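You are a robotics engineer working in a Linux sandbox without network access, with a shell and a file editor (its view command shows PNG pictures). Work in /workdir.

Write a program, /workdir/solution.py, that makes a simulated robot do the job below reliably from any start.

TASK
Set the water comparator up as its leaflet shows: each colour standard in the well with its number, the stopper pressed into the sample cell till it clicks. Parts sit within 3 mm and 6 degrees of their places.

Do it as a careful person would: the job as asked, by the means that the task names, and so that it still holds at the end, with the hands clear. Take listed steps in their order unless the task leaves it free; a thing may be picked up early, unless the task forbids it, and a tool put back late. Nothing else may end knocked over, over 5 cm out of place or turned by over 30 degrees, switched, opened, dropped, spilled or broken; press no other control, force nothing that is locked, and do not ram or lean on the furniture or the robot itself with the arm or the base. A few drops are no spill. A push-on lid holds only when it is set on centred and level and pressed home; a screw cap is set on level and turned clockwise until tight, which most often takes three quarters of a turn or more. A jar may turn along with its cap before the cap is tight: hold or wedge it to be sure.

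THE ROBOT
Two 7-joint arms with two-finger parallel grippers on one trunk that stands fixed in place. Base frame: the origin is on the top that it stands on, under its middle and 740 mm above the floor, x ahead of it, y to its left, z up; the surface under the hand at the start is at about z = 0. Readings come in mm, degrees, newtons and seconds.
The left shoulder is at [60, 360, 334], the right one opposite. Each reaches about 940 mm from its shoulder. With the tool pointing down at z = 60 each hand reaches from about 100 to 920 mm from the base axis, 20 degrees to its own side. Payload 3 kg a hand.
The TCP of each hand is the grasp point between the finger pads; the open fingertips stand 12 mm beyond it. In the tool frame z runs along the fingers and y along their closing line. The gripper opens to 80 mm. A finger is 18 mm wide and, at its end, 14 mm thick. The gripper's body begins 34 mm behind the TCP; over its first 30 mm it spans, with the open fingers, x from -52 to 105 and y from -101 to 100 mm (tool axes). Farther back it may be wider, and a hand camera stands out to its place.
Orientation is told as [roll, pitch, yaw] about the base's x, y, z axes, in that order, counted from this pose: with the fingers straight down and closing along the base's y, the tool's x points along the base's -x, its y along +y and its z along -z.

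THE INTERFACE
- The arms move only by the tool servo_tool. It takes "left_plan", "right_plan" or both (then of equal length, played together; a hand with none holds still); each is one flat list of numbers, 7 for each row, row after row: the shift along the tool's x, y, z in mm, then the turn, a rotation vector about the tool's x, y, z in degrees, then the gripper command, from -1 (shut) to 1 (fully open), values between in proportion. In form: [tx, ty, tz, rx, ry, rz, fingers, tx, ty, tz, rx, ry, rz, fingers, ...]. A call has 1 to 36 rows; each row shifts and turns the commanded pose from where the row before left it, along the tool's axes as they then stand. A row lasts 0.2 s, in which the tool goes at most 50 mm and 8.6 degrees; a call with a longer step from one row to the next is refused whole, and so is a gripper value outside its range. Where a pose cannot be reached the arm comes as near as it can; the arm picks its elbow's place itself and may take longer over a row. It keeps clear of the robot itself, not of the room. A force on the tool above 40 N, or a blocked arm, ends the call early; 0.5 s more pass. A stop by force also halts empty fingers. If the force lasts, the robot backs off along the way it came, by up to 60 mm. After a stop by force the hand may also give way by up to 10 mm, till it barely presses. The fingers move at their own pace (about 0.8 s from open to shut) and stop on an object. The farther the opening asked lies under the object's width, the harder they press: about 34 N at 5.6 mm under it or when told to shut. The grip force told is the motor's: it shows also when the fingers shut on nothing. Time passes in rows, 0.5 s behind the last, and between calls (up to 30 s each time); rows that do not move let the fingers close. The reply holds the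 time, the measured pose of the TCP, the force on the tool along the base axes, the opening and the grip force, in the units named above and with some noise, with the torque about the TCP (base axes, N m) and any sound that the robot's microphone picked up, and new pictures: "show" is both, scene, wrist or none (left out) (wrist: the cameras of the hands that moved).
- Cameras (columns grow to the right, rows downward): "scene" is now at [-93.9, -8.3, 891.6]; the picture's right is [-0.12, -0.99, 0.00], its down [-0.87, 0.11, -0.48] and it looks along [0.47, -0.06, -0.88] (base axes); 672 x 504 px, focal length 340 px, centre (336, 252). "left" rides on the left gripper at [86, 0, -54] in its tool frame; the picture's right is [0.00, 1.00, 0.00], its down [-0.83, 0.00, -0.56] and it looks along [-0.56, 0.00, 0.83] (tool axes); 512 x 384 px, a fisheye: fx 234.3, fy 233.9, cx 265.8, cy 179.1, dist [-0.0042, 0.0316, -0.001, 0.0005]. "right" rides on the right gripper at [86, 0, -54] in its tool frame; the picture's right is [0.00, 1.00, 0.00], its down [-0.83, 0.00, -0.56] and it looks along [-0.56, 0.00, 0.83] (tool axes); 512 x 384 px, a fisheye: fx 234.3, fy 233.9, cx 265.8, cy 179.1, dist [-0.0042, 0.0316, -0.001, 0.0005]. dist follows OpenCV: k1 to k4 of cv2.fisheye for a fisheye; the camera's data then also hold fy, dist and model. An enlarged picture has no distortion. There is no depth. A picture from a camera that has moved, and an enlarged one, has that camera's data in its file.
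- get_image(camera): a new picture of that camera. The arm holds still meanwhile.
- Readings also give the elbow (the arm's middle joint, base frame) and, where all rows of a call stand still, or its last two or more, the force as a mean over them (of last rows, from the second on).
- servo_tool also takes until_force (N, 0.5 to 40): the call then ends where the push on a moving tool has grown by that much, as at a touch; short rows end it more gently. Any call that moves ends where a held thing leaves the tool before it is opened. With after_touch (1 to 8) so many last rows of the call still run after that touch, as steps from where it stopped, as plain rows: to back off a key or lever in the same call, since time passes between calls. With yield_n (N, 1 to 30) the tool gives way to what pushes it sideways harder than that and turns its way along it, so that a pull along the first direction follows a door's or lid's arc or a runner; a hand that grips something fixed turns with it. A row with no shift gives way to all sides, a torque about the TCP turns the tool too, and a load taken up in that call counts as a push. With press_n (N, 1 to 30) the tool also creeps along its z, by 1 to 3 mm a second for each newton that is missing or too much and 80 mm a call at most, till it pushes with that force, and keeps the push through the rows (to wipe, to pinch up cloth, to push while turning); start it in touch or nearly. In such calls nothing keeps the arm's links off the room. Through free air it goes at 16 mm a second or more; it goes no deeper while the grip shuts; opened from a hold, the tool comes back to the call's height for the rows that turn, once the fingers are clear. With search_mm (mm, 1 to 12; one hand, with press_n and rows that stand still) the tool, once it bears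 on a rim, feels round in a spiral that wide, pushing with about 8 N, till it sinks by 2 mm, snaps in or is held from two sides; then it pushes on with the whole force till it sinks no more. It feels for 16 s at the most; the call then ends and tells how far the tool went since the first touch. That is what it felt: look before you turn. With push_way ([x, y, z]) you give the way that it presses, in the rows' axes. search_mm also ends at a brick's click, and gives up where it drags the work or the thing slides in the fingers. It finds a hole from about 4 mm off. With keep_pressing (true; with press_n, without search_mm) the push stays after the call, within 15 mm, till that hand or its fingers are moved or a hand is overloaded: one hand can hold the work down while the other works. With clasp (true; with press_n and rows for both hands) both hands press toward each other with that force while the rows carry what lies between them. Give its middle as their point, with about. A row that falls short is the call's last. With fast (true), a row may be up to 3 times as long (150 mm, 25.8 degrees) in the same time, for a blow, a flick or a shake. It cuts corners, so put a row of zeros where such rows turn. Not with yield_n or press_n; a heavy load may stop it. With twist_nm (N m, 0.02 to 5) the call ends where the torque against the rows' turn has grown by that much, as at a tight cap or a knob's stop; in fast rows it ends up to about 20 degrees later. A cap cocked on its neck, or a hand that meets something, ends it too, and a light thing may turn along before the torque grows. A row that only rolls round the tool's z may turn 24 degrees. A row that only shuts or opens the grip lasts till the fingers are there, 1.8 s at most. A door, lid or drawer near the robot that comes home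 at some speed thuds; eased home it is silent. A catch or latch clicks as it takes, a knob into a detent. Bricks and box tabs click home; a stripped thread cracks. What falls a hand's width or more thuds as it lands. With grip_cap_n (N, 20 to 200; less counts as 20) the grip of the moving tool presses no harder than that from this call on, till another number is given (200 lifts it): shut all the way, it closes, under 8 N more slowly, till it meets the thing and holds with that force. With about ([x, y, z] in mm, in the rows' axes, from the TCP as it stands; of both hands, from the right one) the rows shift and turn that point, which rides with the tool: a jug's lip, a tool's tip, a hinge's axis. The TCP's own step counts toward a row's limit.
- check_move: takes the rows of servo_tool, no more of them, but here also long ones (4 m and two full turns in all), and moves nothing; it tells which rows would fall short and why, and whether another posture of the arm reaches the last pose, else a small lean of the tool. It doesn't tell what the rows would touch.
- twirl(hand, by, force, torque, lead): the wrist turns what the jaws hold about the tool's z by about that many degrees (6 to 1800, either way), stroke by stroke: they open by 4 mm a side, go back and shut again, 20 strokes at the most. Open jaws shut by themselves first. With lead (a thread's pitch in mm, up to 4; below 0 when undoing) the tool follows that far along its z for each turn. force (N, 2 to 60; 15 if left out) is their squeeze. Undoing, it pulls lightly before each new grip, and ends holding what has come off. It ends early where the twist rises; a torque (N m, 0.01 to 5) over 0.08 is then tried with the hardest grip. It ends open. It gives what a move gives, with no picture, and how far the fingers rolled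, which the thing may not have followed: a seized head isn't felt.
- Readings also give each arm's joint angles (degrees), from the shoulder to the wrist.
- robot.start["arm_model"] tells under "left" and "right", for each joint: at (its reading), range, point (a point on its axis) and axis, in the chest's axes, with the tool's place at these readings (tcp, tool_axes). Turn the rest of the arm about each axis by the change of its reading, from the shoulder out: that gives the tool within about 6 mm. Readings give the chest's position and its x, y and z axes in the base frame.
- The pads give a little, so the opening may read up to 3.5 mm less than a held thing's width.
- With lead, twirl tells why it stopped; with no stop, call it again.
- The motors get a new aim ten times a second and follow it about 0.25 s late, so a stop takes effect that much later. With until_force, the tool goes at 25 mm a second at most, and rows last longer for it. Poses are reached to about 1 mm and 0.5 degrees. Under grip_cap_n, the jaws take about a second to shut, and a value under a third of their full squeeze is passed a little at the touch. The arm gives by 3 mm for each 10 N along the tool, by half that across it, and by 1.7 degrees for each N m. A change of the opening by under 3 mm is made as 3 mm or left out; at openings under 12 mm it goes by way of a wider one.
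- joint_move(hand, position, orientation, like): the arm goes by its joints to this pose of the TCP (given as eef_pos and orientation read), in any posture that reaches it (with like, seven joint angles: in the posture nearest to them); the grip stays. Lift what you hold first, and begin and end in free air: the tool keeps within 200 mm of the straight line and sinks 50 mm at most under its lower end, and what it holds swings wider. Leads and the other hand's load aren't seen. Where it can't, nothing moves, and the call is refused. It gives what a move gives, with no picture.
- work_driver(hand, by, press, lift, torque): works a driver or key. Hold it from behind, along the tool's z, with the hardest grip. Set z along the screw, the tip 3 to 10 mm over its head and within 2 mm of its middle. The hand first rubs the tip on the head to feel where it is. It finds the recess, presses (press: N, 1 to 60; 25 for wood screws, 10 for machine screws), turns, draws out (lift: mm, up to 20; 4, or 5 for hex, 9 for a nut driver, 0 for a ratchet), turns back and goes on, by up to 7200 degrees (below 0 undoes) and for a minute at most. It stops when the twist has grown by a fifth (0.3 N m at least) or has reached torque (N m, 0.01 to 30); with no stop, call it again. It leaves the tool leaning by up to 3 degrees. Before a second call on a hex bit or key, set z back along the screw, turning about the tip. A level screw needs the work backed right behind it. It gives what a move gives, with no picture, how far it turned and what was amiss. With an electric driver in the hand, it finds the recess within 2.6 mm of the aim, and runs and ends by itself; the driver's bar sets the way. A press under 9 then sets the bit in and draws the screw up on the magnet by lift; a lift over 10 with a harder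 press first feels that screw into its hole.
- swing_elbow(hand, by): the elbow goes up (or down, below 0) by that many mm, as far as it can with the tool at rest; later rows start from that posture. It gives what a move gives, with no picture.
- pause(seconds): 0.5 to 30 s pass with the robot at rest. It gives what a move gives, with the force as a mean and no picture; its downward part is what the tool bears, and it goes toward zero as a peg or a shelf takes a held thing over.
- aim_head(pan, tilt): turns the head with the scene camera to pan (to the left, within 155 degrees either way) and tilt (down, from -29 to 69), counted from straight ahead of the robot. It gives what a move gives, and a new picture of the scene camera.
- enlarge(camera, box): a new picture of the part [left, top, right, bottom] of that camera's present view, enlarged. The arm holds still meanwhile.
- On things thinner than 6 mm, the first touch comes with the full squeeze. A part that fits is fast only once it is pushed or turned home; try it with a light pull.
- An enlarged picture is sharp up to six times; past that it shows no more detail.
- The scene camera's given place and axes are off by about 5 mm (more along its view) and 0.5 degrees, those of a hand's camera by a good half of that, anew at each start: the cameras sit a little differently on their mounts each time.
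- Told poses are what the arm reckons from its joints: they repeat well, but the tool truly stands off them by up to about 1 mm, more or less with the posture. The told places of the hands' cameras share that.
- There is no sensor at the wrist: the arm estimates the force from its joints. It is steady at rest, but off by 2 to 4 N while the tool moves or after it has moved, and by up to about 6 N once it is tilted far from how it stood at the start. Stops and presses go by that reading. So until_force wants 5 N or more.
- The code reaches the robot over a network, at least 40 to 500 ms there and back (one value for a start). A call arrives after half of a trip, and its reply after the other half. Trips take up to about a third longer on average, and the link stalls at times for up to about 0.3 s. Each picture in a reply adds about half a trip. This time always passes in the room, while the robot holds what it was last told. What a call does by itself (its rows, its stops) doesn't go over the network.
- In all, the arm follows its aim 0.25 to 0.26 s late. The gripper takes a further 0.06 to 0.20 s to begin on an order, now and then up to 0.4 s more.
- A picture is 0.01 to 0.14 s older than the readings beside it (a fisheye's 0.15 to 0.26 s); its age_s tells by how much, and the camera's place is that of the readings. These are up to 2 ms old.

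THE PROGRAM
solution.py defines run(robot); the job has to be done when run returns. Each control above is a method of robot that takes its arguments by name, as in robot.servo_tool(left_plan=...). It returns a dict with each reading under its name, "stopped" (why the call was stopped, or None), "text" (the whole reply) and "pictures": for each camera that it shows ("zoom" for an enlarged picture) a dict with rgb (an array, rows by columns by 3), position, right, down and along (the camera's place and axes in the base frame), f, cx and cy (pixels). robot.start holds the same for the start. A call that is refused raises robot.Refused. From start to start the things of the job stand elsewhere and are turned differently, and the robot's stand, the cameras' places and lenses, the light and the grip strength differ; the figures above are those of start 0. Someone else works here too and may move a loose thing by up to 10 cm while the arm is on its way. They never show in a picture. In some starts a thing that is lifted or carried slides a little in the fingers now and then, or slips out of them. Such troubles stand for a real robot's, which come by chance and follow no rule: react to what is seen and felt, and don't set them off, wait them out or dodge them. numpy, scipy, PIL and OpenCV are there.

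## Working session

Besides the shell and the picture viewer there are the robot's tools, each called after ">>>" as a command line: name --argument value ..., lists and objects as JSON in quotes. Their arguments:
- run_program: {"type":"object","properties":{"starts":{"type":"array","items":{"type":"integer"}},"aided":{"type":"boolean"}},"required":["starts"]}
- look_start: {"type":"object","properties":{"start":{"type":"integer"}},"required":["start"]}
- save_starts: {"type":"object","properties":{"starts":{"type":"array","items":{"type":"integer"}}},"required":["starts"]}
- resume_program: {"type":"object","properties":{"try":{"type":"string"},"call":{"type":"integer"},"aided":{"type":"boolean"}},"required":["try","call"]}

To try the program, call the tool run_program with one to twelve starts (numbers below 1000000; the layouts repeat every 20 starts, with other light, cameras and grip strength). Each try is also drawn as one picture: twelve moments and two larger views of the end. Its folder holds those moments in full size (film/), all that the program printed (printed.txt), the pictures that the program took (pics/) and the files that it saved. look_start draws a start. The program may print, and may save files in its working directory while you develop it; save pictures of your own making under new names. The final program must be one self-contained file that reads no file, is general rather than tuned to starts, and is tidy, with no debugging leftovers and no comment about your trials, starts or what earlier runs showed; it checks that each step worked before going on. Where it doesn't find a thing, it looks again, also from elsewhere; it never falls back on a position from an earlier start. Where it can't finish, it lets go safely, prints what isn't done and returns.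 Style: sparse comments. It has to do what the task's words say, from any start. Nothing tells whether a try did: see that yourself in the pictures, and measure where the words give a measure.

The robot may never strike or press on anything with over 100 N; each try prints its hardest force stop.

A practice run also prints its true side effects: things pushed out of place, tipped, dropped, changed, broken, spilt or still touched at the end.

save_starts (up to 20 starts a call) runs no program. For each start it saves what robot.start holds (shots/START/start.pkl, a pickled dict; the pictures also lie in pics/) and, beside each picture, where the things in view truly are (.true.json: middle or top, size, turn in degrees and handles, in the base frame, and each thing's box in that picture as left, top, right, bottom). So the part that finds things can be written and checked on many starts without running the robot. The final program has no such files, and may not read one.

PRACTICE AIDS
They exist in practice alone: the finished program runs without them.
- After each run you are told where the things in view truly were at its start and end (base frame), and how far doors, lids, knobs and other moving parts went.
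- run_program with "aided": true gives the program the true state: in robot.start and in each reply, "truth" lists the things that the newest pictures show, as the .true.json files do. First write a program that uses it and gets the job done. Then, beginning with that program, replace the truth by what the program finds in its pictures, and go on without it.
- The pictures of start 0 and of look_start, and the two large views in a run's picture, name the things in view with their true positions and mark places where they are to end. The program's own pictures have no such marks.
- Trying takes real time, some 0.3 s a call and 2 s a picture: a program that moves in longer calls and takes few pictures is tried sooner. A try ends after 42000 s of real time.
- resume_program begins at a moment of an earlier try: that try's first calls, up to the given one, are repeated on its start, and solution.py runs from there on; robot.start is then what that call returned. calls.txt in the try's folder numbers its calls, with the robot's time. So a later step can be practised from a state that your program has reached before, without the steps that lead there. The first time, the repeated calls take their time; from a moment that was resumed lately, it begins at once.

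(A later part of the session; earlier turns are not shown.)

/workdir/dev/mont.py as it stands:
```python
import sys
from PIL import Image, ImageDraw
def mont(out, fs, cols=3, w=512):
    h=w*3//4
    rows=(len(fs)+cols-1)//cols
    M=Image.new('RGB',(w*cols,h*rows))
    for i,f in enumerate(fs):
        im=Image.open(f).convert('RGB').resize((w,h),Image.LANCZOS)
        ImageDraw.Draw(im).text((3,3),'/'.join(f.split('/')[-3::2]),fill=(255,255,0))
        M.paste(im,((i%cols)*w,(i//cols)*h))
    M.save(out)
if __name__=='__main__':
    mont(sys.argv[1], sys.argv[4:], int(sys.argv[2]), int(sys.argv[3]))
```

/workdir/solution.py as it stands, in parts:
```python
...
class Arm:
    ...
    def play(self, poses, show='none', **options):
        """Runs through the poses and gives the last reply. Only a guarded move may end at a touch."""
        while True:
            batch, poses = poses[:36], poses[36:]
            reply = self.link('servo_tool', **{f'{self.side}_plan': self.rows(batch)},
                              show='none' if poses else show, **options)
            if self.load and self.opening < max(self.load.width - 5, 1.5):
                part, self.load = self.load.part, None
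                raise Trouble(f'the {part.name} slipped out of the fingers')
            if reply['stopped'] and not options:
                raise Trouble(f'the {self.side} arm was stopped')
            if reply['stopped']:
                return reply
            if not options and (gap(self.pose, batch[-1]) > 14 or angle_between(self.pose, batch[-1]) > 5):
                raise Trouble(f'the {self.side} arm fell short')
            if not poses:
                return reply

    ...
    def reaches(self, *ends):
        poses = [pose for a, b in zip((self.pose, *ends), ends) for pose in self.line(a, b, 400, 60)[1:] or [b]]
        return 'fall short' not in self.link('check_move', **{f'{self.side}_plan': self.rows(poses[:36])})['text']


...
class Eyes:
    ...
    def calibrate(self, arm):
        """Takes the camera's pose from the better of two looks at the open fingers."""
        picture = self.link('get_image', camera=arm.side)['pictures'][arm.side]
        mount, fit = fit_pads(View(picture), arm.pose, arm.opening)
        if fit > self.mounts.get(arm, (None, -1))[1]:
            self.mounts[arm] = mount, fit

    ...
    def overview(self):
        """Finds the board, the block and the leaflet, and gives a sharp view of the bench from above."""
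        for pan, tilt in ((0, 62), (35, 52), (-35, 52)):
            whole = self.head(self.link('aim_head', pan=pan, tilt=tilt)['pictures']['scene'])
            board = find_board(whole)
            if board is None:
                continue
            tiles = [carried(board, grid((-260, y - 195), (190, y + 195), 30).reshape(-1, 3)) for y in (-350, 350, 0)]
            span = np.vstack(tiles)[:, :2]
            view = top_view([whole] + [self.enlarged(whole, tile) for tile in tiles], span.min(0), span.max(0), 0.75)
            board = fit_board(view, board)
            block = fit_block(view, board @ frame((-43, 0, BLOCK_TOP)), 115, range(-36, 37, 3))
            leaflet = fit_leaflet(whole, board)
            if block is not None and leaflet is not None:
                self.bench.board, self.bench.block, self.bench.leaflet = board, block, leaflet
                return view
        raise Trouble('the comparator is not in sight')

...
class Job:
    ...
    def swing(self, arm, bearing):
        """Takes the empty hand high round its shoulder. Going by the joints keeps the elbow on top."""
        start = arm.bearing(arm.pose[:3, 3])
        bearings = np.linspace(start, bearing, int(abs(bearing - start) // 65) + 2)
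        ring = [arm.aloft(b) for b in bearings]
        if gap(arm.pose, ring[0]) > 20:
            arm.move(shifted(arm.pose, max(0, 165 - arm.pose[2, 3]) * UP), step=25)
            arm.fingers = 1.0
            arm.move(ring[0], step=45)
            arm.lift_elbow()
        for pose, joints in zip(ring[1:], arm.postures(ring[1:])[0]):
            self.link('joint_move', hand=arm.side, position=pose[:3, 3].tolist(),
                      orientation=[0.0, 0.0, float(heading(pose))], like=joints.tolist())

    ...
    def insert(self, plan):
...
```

>>> run_program --starts '[306,310,311,312,313,314,315,316,317,318,319]'

```text
start 306: the program ran to its end; ended at 381 s after 183 calls; force stops 0; side effects: none; picture: runs/027_start306/film.png
truly, at the start (base frame, mm): orange colour standard middle [317.0, 147.0, 49.0], turned -90.0 degrees; yellow colour standard middle [242.0, 195.0, 49.0], turned -90.0 degrees; green colour standard middle [317.0, 99.0, 49.0], turned -90.0 degrees; teal colour standard middle [242.0, 99.0, 49.0], turned -90.0 degrees; blue colour standard middle [317.0, 195.0, 49.0], turned -90.0 degrees; purple colour standard middle [242.0, 147.0, 49.0], turned -90.0 degrees; sample cell middle [265.0, -323.0, 43.0], turned -164.0 degrees; opal screen middle [392.0, -300.0, 47.0], turned -90.0 degrees; cell stopper middle [280.0, -438.0, 22.0], turned -54.0 degrees; comparator leaflet middle [568.0, -81.0, 133.0], turned -86.0 degrees; comparator block middle [264.0, -100.0, 32.0], turned -90.0 degrees; blue parts board middle [297.0, -100.0, 18.0], turned -90.0 degrees
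truly, at the end (base frame, mm): orange colour standard middle [254.0, 16.0, 61.0], turned -90.0 degrees; yellow colour standard middle [254.0, -21.0, 61.0], turned -91.0 degrees; green colour standard middle [254.0, -58.0, 61.0], turned -90.0 degrees; teal colour standard middle [254.0, -142.0, 61.0], turned -89.0 degrees; blue colour standard middle [254.0, -179.0, 61.0], turned -90.0 degrees; purple colour standard middle [254.0, -216.0, 61.0], turned -90.0 degrees; sample cell middle [254.0, -100.0, 55.0], turned -150.0 degrees; opal screen middle [295.0, -100.0, 59.0], turned -90.0 degrees; cell stopper middle [254.0, -100.0, 88.0], turned -85.0 degrees
the comparator is set up

start 310: the program ran to its end; ended at 473 s after 204 calls; force stops 0; side effects: none; picture: runs/027_start310/film.png
truly, at the start (base frame, mm): orange colour standard middle [367.0, 347.0, 49.0], turned -90.0 degrees; yellow colour standard middle [292.0, 395.0, 49.0], turned -90.0 degrees; green colour standard middle [367.0, 299.0, 49.0], turned -90.0 degrees; teal colour standard middle [292.0, 299.0, 49.0], turned -90.0 degrees; blue colour standard middle [367.0, 395.0, 49.0], turned -90.0 degrees; purple colour standard middle [292.0, 347.0, 49.0], turned -90.0 degrees; sample cell middle [236.0, -130.0, 43.0], turned 103.0 degrees; opal screen middle [442.0, -100.0, 47.0], turned -90.0 degrees; cell stopper middle [393.0, -209.0, 22.0], turned -7.0 degrees; comparator leaflet middle [612.0, 71.0, 133.0], turned -85.0 degrees; blue work t-shirt middle [355.0, 667.0, 44.0], its own corners (two of the hem, then the upper outer ends) [[450.0, 677.0, 5.0], [345.0, 648.0, 2.0], [435.0, 797.0, 12.0], [425.0, 608.0, 1.0]], the middle of its top edge [244.0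, 700.0, 5.0], 12% lying open; comparator block middle [314.0, 100.0, 32.0], turned -90.0 degrees; blue parts board middle [347.0, 100.0, 18.0], turned -90.0 degrees
truly, at the end (base frame, mm): orange colour standard middle [304.0, 216.0, 61.0], turned -90.0 degrees; yellow colour standard middle [304.0, 179.0, 61.0], turned -90.0 degrees; green colour standard middle [304.0, 142.0, 61.0], turned -90.0 degrees; teal colour standard middle [304.0, 58.0, 61.0], turned -91.0 degrees; blue colour standard middle [304.0, 21.0, 61.0], turned -91.0 degrees; purple colour standard middle [304.0, -16.0, 61.0], turned -90.0 degrees; sample cell middle [304.0, 100.0, 55.0], turned 104.0 degrees; opal screen middle [345.0, 101.0, 59.0], turned -90.0 degrees; cell stopper middle [304.0, 100.0, 88.0], turned 84.0 degrees
the teal standard slipped out of the fingers; looking again
the comparator is set up

start 311: the program ran to its end; ended at 350 s after 178 calls; force stops 0; side effects: none; picture: runs/027_start311/film.png
truly, at the start (base frame, mm): orange colour standard middle [367.0, 247.0, 49.0], turned -90.0 degrees; yellow colour standard middle [292.0, 295.0, 49.0], turned -90.0 degrees; green colour standard middle [367.0, 199.0, 49.0], turned -90.0 degrees; teal colour standard middle [292.0, 199.0, 49.0], turned -90.0 degrees; blue colour standard middle [367.0, 295.0, 49.0], turned -90.0 degrees; purple colour standard middle [292.0, 247.0, 49.0], turned -90.0 degrees; sample cell middle [228.0, -141.0, 43.0], turned -142.0 degrees; opal screen middle [442.0, -200.0, 47.0], turned -90.0 degrees; cell stopper middle [381.0, -334.0, 22.0], turned 60.0 degrees; comparator leaflet middle [614.0, 5.0, 133.0], turned -86.0 degrees; blue work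 t-shirt middle [355.0, 567.0, 44.0], its own corners (two of the hem, then the upper outer ends) [[450.0, 577.0, 5.0], [345.0, 548.0, 2.0], [435.0, 697.0, 12.0], [425.0, 508.0, 1.0]], the middle of its top edge [244.0, 600.0, 5.0], 12% lying open; blue parts board middle [347.0, 0.0, 18.0], turned -90.0 degrees; comparator block middle [314.0, 0.0, 32.0], turned -90.0 degrees
truly, at the end (base frame, mm): orange colour standard middle [304.0, 116.0, 61.0], turned -90.0 degrees; yellow colour standard middle [304.0, 79.0, 61.0], turned -90.0 degrees; green colour standard middle [304.0, 42.0, 61.0], turned -90.0 degrees; teal colour standard middle [304.0, -42.0, 61.0], turned -90.0 degrees; blue colour standard middle [304.0, -79.0, 61.0], turned -90.0 degrees; purple colour standard middle [304.0, -116.0, 61.0], turned -90.0 degrees; sample cell middle [304.0, 0.0, 55.0], turned -140.0 degrees; opal screen middle [345.0, 0.0, 59.0], turned -90.0 degrees; cell stopper middle [304.0, 0.0, 88.0], turned 60.0 degrees
the comparator is set up

start 312: the program ran to its end; ended at 370 s after 181 calls; force stops 0; side effects: none; picture: runs/027_start312/film.png
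truly, at the start (base frame, mm): orange colour standard middle [367.0, 247.0, 49.0], turned -90.0 degrees; yellow colour standard middle [292.0, 295.0, 49.0], turned -90.0 degrees; green colour standard middle [367.0, 199.0, 49.0], turned -90.0 degrees; teal colour standard middle [292.0, 199.0, 49.0], turned -90.0 degrees; blue colour standard middle [367.0, 295.0, 49.0], turned -90.0 degrees; purple colour standard middle [292.0, 247.0, 49.0], turned -90.0 degrees; sample cell middle [278.0, -189.0, 43.0], turned -80.0 degrees; opal screen middle [442.0, -200.0, 47.0], turned -90.0 degrees; cell stopper middle [386.0, -349.0, 22.0], turned 45.0 degrees; comparator leaflet middle [614.0, -8.0, 133.0], turned -85.0 degrees; comparator block middle [314.0, 0.0, 32.0], turned -90.0 degrees; blue parts board middle [347.0, 0.0, 18.0], turned -90.0 degrees; blue work t-shirt middle [355.0, 567.0, 44.0], its own corners (two of the hem, then the upper outer ends) [[450.0, 577.0, 5.0], [345.0, 548.0, 2.0], [435.0, 697.0, 12.0], [425.0, 508.0, 1.0]], the middle of its top edge [244.0, 600.0, 5.0], 12% lying open
truly, at the end (base frame, mm): orange colour standard middle [304.0, 116.0, 61.0], turned -90.0 degrees; yellow colour standard middle [304.0, 79.0, 61.0], turned -90.0 degrees; green colour standard middle [304.0, 42.0, 61.0], turned -90.0 degrees; teal colour standard middle [304.0, -42.0, 61.0], turned -93.0 degrees; blue colour standard middle [304.0, -79.0, 61.0], turned -91.0 degrees; purple colour standard middle [304.0, -116.0, 61.0], turned -90.0 degrees; sample cell middle [304.0, 0.0, 55.0], turned -80.0 degrees; opal screen middle [345.0, -1.0, 59.0], turned -90.0 degrees; cell stopper middle [304.0, 0.0, 88.0], turned 45.0 degrees
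the comparator is set up

start 313: the program ran to its end; ended at 521 s after 227 calls; force stops 0; side effects: none; picture: runs/027_start313/film.png
truly, at the start (base frame, mm): orange colour standard middle [367.0, 247.0, 49.0], turned -90.0 degrees; yellow colour standard middle [292.0, 295.0, 49.0], turned -90.0 degrees; green colour standard middle [367.0, 199.0, 49.0], turned -90.0 degrees; teal colour standard middle [292.0, 199.0, 49.0], turned -90.0 degrees; blue colour standard middle [367.0, 295.0, 49.0], turned -90.0 degrees; purple colour standard middle [292.0, 247.0, 49.0], turned -90.0 degrees; sample cell middle [173.0, -112.0, 12.0], turned 95.0 degrees; opal screen middle [442.0, -200.0, 47.0], turned -90.0 degrees; cell stopper middle [358.0, -326.0, 22.0], turned 91.0 degrees; comparator leaflet middle [622.0, 85.0, 133.0], turned -93.0 degrees; blue work t-shirt middle [355.0, 568.0, 44.0], its own corners (two of the hem, then the upper outer ends) [[449.0, 577.0, 5.0], [344.0, 548.0, 2.0], [435.0, 697.0, 12.0], [424.0, 508.0, 1.0]], the middle of its top edge [244.0, 600.0, 5.0], 12% lying open; comparator block middle [314.0, 0.0, 32.0], turned -90.0 degrees; blue parts board middle [347.0, 0.0, 18.0], turned -90.0 degrees
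truly, at the end (base frame, mm): orange colour standard middle [304.0, 116.0, 61.0], turned -90.0 degrees; yellow colour standard middle [304.0, 79.0, 61.0], turned -90.0 degrees; green colour standard middle [304.0, 42.0, 61.0], turned -90.0 degrees; teal colour standard middle [304.0, -42.0, 61.0], turned -90.0 degrees; blue colour standard middle [304.0, -79.0, 61.0], turned -90.0 degrees; purple colour standard middle [304.0, -116.0, 61.0], turned -90.0 degrees; sample cell middle [304.0, 0.0, 55.0], turned -152.0 degrees; opal screen middle [345.0, -1.0, 59.0], turned -90.0 degrees; cell stopper middle [304.0, 0.0, 88.0], turned 91.0 degrees
the comparator is set up

start 314: the program ran to its end; ended at 407 s after 175 calls; force stops 0; side effects: none; picture: runs/027_start314/film.png
truly, at the start (base frame, mm): orange colour standard middle [367.0, 297.0, 49.0], turned -90.0 degrees; yellow colour standard middle [292.0, 345.0, 49.0], turned -90.0 degrees; green colour standard middle [367.0, 249.0, 49.0], turned -90.0 degrees; teal colour standard middle [292.0, 249.0, 49.0], turned -90.0 degrees; blue colour standard middle [367.0, 345.0, 49.0], turned -90.0 degrees; purple colour standard middle [292.0, 297.0, 49.0], turned -90.0 degrees; sample cell middle [225.0, -160.0, 43.0], turned 48.0 degrees; opal screen middle [442.0, -150.0, 47.0], turned -90.0 degrees; cell stopper middle [380.0, -269.0, 22.0], turned 49.0 degrees; comparator leaflet middle [629.0, 51.0, 133.0], turned -89.0 degrees; comparator block middle [314.0, 50.0, 32.0], turned -90.0 degrees; blue parts board middle [347.0, 50.0, 18.0], turned -90.0 degrees
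truly, at the end (base frame, mm): orange colour standard middle [304.0, 166.0, 61.0], turned -89.0 degrees; yellow colour standard middle [304.0, 129.0, 61.0], turned -90.0 degrees; green colour standard middle [304.0, 92.0, 61.0], turned -90.0 degrees; teal colour standard middle [304.0, 8.0, 61.0], turned -90.0 degrees; blue colour standard middle [304.0, -29.0, 61.0], turned -90.0 degrees; purple colour standard middle [304.0, -66.0, 61.0], turned -90.0 degrees; sample cell middle [304.0, 50.0, 55.0], turned 47.0 degrees; opal screen middle [345.0, 51.0, 59.0], turned -90.0 degrees; cell stopper middle [304.0, 50.0, 88.0], turned 49.0 degrees
the comparator is set up

start 315: the program ran to its end; ended at 389 s after 183 calls; force stops 0; side effects: none; picture: runs/027_start315/film.png
truly, at the start (base frame, mm): orange colour standard middle [367.0, 247.0, 49.0], turned -90.0 degrees; yellow colour standard middle [292.0, 295.0, 49.0], turned -90.0 degrees; green colour standard middle [367.0, 199.0, 49.0], turned -90.0 degrees; teal colour standard middle [292.0, 199.0, 49.0], turned -90.0 degrees; blue colour standard middle [367.0, 295.0, 49.0], turned -90.0 degrees; purple colour standard middle [292.0, 247.0, 49.0], turned -90.0 degrees; sample cell middle [223.0, -268.0, 43.0], turned 84.0 degrees; opal screen middle [442.0, -200.0, 47.0], turned -90.0 degrees; cell stopper middle [387.0, -308.0, 22.0], turned -22.0 degrees; comparator leaflet middle [632.0, -82.0, 133.0], turned -90.0 degrees; blue parts board middle [347.0, 0.0, 18.0], turned -90.0 degrees; blue work t-shirt middle [355.0, 567.0, 44.0], its own corners (two of the hem, then the upper outer ends) [[450.0, 577.0, 5.0], [345.0, 548.0, 2.0], [435.0, 697.0, 12.0],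 [425.0, 508.0, 1.0]], the middle of its top edge [244.0, 600.0, 5.0], 12% lying open; comparator block middle [314.0, 0.0, 32.0], turned -90.0 degrees
truly, at the end (base frame, mm): orange colour standard middle [304.0, 116.0, 61.0], turned -90.0 degrees; yellow colour standard middle [304.0, 79.0, 61.0], turned -90.0 degrees; green colour standard middle [304.0, 42.0, 61.0], turned -89.0 degrees; teal colour standard middle [304.0, -42.0, 61.0], turned -89.0 degrees; blue colour standard middle [304.0, -79.0, 61.0], turned -90.0 degrees; purple colour standard middle [304.0, -116.0, 61.0], turned -91.0 degrees; sample cell middle [304.0, 0.0, 55.0], turned 84.0 degrees; opal screen middle [345.0, 0.0, 59.0], turned -90.0 degrees; cell stopper middle [304.0, 0.0, 88.0], turned -23.0 degrees
the comparator is set up

start 316: the program ran to its end; ended at 394 s after 170 calls; force stops 0; side effects: none; picture: runs/027_start316/film.png
truly, at the start (base frame, mm): orange colour standard middle [317.0, 297.0, 49.0], turned -90.0 degrees; yellow colour standard middle [242.0, 345.0, 49.0], turned -90.0 degrees; green colour standard middle [317.0, 249.0, 49.0], turned -90.0 degrees; teal colour standard middle [242.0, 249.0, 49.0], turned -90.0 degrees; blue colour standard middle [317.0, 345.0, 49.0], turned -90.0 degrees; purple colour standard middle [242.0, 297.0, 49.0], turned -90.0 degrees; sample cell middle [207.0, -237.0, 43.0], turned 144.0 degrees; opal screen middle [392.0, -150.0, 47.0], turned -90.0 degrees; cell stopper middle [344.0, -253.0, 22.0], turned -1.0 degrees; comparator leaflet middle [559.0, 57.0, 133.0], turned -89.0 degrees; blue work t-shirt middle [305.0, 617.0, 44.0], its own corners (two of the hem, then the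 upper outer ends) [[400.0, 627.0, 5.0], [295.0, 598.0, 2.0], [385.0, 747.0, 12.0], [375.0, 558.0, 1.0]], the middle of its top edge [194.0, 650.0, 5.0], 12% lying open
truly, at the end (base frame, mm): orange colour standard middle [254.0, 166.0, 61.0], turned -89.0 degrees; yellow colour standard middle [254.0, 129.0, 61.0], turned -89.0 degrees; green colour standard middle [254.0, 92.0, 61.0], turned -90.0 degrees; teal colour standard middle [254.0, 8.0, 61.0], turned -89.0 degrees; blue colour standard middle [254.0, -29.0, 61.0], turned -90.0 degrees; purple colour standard middle [254.0, -66.0, 61.0], turned -90.0 degrees; sample cell middle [254.0, 50.0, 55.0], turned 146.0 degrees; opal screen middle [295.0, 51.0, 59.0], turned -90.0 degrees; cell stopper middle [254.0, 50.0, 88.0], turned 107.0 degrees
the comparator is set up

start 317: the program ran to its end; ended at 448 s after 196 calls; force stops 0; side effects: none; picture: runs/027_start317/film.png
truly, at the start (base frame, mm): orange colour standard middle [367.0, 197.0, 49.0], turned -90.0 degrees; yellow colour standard middle [292.0, 245.0, 49.0], turned -90.0 degrees; green colour standard middle [367.0, 149.0, 49.0], turned -90.0 degrees; teal colour standard middle [292.0, 149.0, 49.0], turned -90.0 degrees; blue colour standard middle [367.0, 245.0, 49.0], turned -90.0 degrees; purple colour standard middle [292.0, 197.0, 49.0], turned -90.0 degrees; sample cell middle [296.0, -393.0, 43.0], turned 147.0 degrees; opal screen middle [442.0, -250.0, 47.0], turned -90.0 degrees; cell stopper middle [407.0, -292.0, 22.0], turned -172.0 degrees; comparator leaflet middle [606.0, 4.0, 133.0], turned -94.0 degrees; comparator block middle [314.0, -50.0, 32.0], turned -90.0 degrees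; blue parts board middle [347.0, -50.0, 18.0], turned -90.0 degrees
truly, at the end (base frame, mm): orange colour standard middle [304.0, 66.0, 61.0], turned -90.0 degrees; yellow colour standard middle [304.0, 29.0, 61.0], turned -90.0 degrees; green colour standard middle [304.0, -8.0, 61.0], turned -89.0 degrees; teal colour standard middle [304.0, -92.0, 61.0], turned -90.0 degrees; blue colour standard middle [304.0, -129.0, 61.0], turned -90.0 degrees; purple colour standard middle [304.0, -166.0, 61.0], turned -90.0 degrees; sample cell middle [304.0, -50.0, 55.0], turned 131.0 degrees; opal screen middle [345.0, -51.0, 59.0], turned -90.0 degrees; cell stopper middle [304.0, -50.0, 88.0], turned -7.0 degrees
the comparator is set up

start 318: the program ran to its end; ended at 386 s after 182 calls; force stops 0; side effects: none; picture: runs/027_start318/film.png
truly, at the start (base frame, mm): orange colour standard middle [367.0, 247.0, 49.0], turned -90.0 degrees; yellow colour standard middle [292.0, 295.0, 49.0], turned -90.0 degrees; green colour standard middle [367.0, 199.0, 49.0], turned -90.0 degrees; teal colour standard middle [292.0, 199.0, 49.0], turned -90.0 degrees; blue colour standard middle [367.0, 295.0, 49.0], turned -90.0 degrees; purple colour standard middle [292.0, 247.0, 49.0], turned -90.0 degrees; sample cell middle [254.0, -291.0, 43.0], turned -171.0 degrees; opal screen middle [442.0, -200.0, 47.0], turned -90.0 degrees; cell stopper middle [393.0, -308.0, 22.0], turned 93.0 degrees; comparator leaflet middle [630.0, 28.0, 133.0], turned -90.0 degrees; blue work t-shirt middle [355.0, 568.0, 44.0], its own corners (two of the hem, then the upper outer ends) [[449.0, 577.0, 5.0], [344.0, 548.0, 2.0], [435.0, 697.0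, 12.0], [424.0, 508.0, 1.0]], the middle of its top edge [244.0, 600.0, 5.0], 12% lying open; blue parts board middle [347.0, 0.0, 18.0], turned -90.0 degrees; comparator block middle [314.0, 0.0, 32.0], turned -90.0 degrees
truly, at the end (base frame, mm): orange colour standard middle [304.0, 116.0, 61.0], turned -90.0 degrees; yellow colour standard middle [304.0, 79.0, 61.0], turned -92.0 degrees; green colour standard middle [304.0, 43.0, 61.0], turned -90.0 degrees; teal colour standard middle [304.0, -42.0, 61.0], turned -91.0 degrees; blue colour standard middle [304.0, -79.0, 61.0], turned -90.0 degrees; purple colour standard middle [304.0, -115.0, 61.0], turned -90.0 degrees; sample cell middle [304.0, 0.0, 55.0], turned -171.0 degrees; opal screen middle [345.0, -1.0, 59.0], turned -90.0 degrees; cell stopper middle [304.0, 0.0, 88.0], turned 93.0 degrees
the comparator is set up

start 319: the program ran to its end; ended at 449 s after 196 calls; force stops 0; side effects: none; picture: runs/027_start319/film.png
truly, at the start (base frame, mm): orange colour standard middle [367.0, 197.0, 49.0], turned -90.0 degrees; yellow colour standard middle [292.0, 245.0, 49.0], turned -90.0 degrees; green colour standard middle [367.0, 149.0, 49.0], turned -90.0 degrees; teal colour standard middle [292.0, 149.0, 49.0], turned -90.0 degrees; blue colour standard middle [367.0, 245.0, 49.0], turned -90.0 degrees; purple colour standard middle [292.0, 197.0, 49.0], turned -90.0 degrees; sample cell middle [319.0, -415.0, 31.0], turned 120.0 degrees; opal screen middle [442.0, -250.0, 47.0], turned -90.0 degrees; cell stopper middle [393.0, -368.0, 22.0], turned 121.0 degrees; comparator leaflet middle [626.0, -62.0, 133.0], turned -92.0 degrees; comparator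 block middle [314.0, -50.0, 32.0], turned -90.0 degrees
truly, at the end (base frame, mm): orange colour standard middle [304.0, 66.0, 61.0], turned -90.0 degrees; yellow colour standard middle [304.0, 29.0, 61.0], turned -90.0 degrees; green colour standard middle [304.0, -8.0, 61.0], turned -90.0 degrees; teal colour standard middle [304.0, -92.0, 61.0], turned -90.0 degrees; blue colour standard middle [304.0, -129.0, 61.0], turned -90.0 degrees; purple colour standard middle [304.0, -166.0, 61.0], turned -90.0 degrees; sample cell middle [304.0, -50.0, 55.0], turned -165.0 degrees; opal screen middle [345.0, -51.0, 59.0], turned -90.0 degrees; cell stopper middle [304.0, -50.0, 88.0], turned 121.0 degrees
the comparator is set up
```

```bash
cd /workdir; cp solution.py dev/v3/solution_final.py; cmp solution.py runs/027_start319/solution.py && echo same; python3 - <<'E'
import glob,sys
sys.path.insert(0,'dev')
from mont import mont
fs=[sorted(glob.glob(f'runs/027_start{s}/pics/*_zoom.png'))[-1] for s in range(310,320)]
mont('pics/a.png',fs,4,440)
E
awk '{printf "%s:%s ", $1,$4} END{print ""}' runs/027_start310/calls.txt | sed 's/servo_tool/sv/g; s/joint_move/jm/g; s/check_move/ck/g; s/get_image/GI/g; s/enlarge/EN/g; s/aim_head/AIM/g' | fold -w 220; ls runs/027_start310/pics | grep png | tr '\n' ' '
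```

```text
same
1:GI 2:sv 3:sv 4:jm 5:jm 6:GI 7:GI 8:sv 9:sv 10:jm 11:jm 12:jm 13:GI 14:AIM 15:EN 16:EN 17:EN 18:jm 19:jm 20:jm 21:ck 22:sv 23:sv 24:sv 25:jm 26:jm 27:jm 28:jm 29:jm 30:jm 31:jm 32:ck 33:sv 34:sv 35:sv 36:sv 37:sv 38:sv 
39:sv 40:sv 41:sv 42:sv 43:sv 44:ck 45:sv 46:sv 47:sv 48:sv 49:sv 50:sv 51:sv 52:sv 53:sv 54:sv 55:sv 56:sv 57:sv 58:sv 59:jm 60:jm 61:jm 62:jm 63:jm 64:jm 65:ck 66:sv 67:sv 68:sv 69:sv 70:sv 71:sv 72:sv 73:sv 74:sv 75:G
I 76:sv 77:sv 78:ck 79:sv 80:sv 81:sv 82:sv 83:sv 84:sv 85:sv 86:sv 87:sv 88:sv 89:GI 90:sv 91:sv 92:sv 93:swing_elbow 94:ck 95:sv 96:sv 97:sv 98:sv 99:sv 100:sv 101:sv 102:sv 103:sv 104:GI 105:sv 106:sv 107:swing_elbow 
108:ck 109:sv 110:sv 111:sv 112:sv 113:sv 114:sv 115:sv 116:sv 117:swing_elbow 118:jm 119:jm 120:jm 121:jm 122:AIM 123:EN 124:EN 125:EN 126:jm 127:jm 128:jm 129:ck 130:sv 131:ck 132:sv 133:sv 134:swing_elbow 135:ck 136:s
v 137:swing_elbow 138:ck 139:sv 140:sv 141:sv 142:sv 143:sv 144:sv 145:sv 146:sv 147:sv 148:sv 149:sv 150:GI 151:sv 152:sv 153:ck 154:sv 155:sv 156:sv 157:sv 158:sv 159:sv 160:sv 161:sv 162:sv 163:sv 164:GI 165:sv 166:sv
 167:sv 168:ck 169:sv 170:sv 171:sv 172:sv 173:sv 174:sv 175:sv 176:sv 177:sv 178:GI 179:sv 180:sv 181:ck 182:sv 183:sv 184:sv 185:sv 186:sv 187:sv 188:sv 189:GI 190:EN 191:sv 192:sv 193:sv 194:sv 195:sv 196:sv 197:sv 19
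8:jm 199:jm 200:jm 201:AIM 202:EN 203:EN 204:EN 
000_left.png 000_right.png 000_scene.png 001_left.png 007_left.png 008_right.png 016_right.png 017_scene.png 018_zoom.png 019_zoom.png 020_zoom.png 027_right.png 042_left.png 046_left.png 051_left.png 057_left.png 059_left.png 062_left.png 067_left.png 074_left.png 087_right.png 089_right.png 094_right.png 098_right.png 101_right.png 103_right.png 105_right.png 110_right.png 115_right.png 119_right.png 122_right.png 124_right.png 129_right.png 133_right.png 135_right.png 138_right.png 141_right.png 153_scene.png 154_zoom.png 155_zoom.png 156_zoom.png 161_right.png 165_right.png 168_right.png 172_right.png 174_right.png 179_right.png 185_right.png 187_right.png 189_right.png 191_right.png 195_right.png 200_right.png 203_right.png 205_right.png 207_right.png 212_right.png 215_right.png 217_right.png 220_right.png 222_right.png 226_right.png 227_scene.png 228_zoom.png 233_right.png 240_scene.png 241_zoom.png 242_zoom.png 243_zoom.png 
```

View /workdir/pics/a.png

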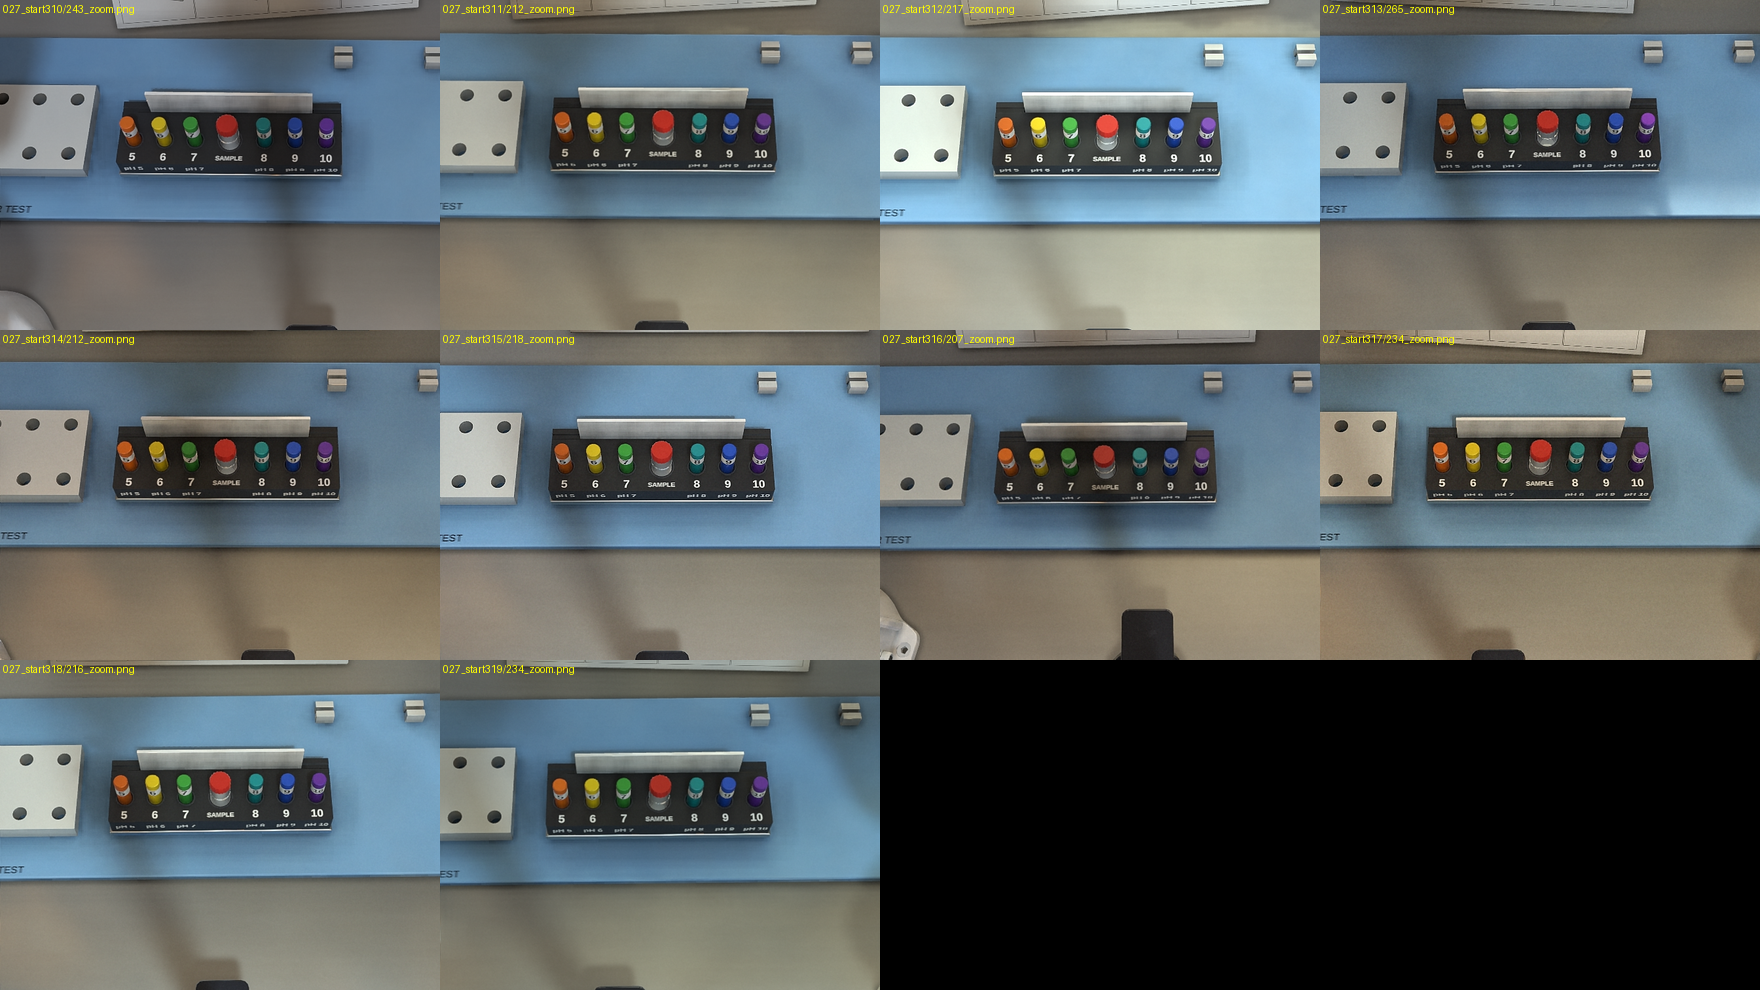

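```bash
cd /workdir; P=runs/027_start310/pics; python3 dev/mont.py pics/a.png 3 520 $P/141_right.png $P/155_zoom.png $P/165_right.png
```

```text
(no output)
```

View /workdir/pics/a.png

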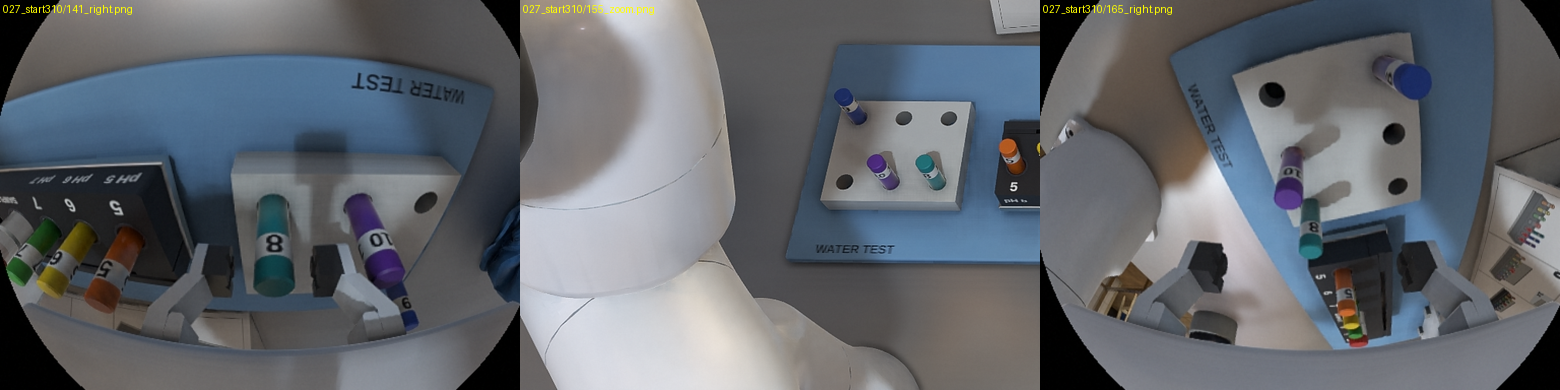

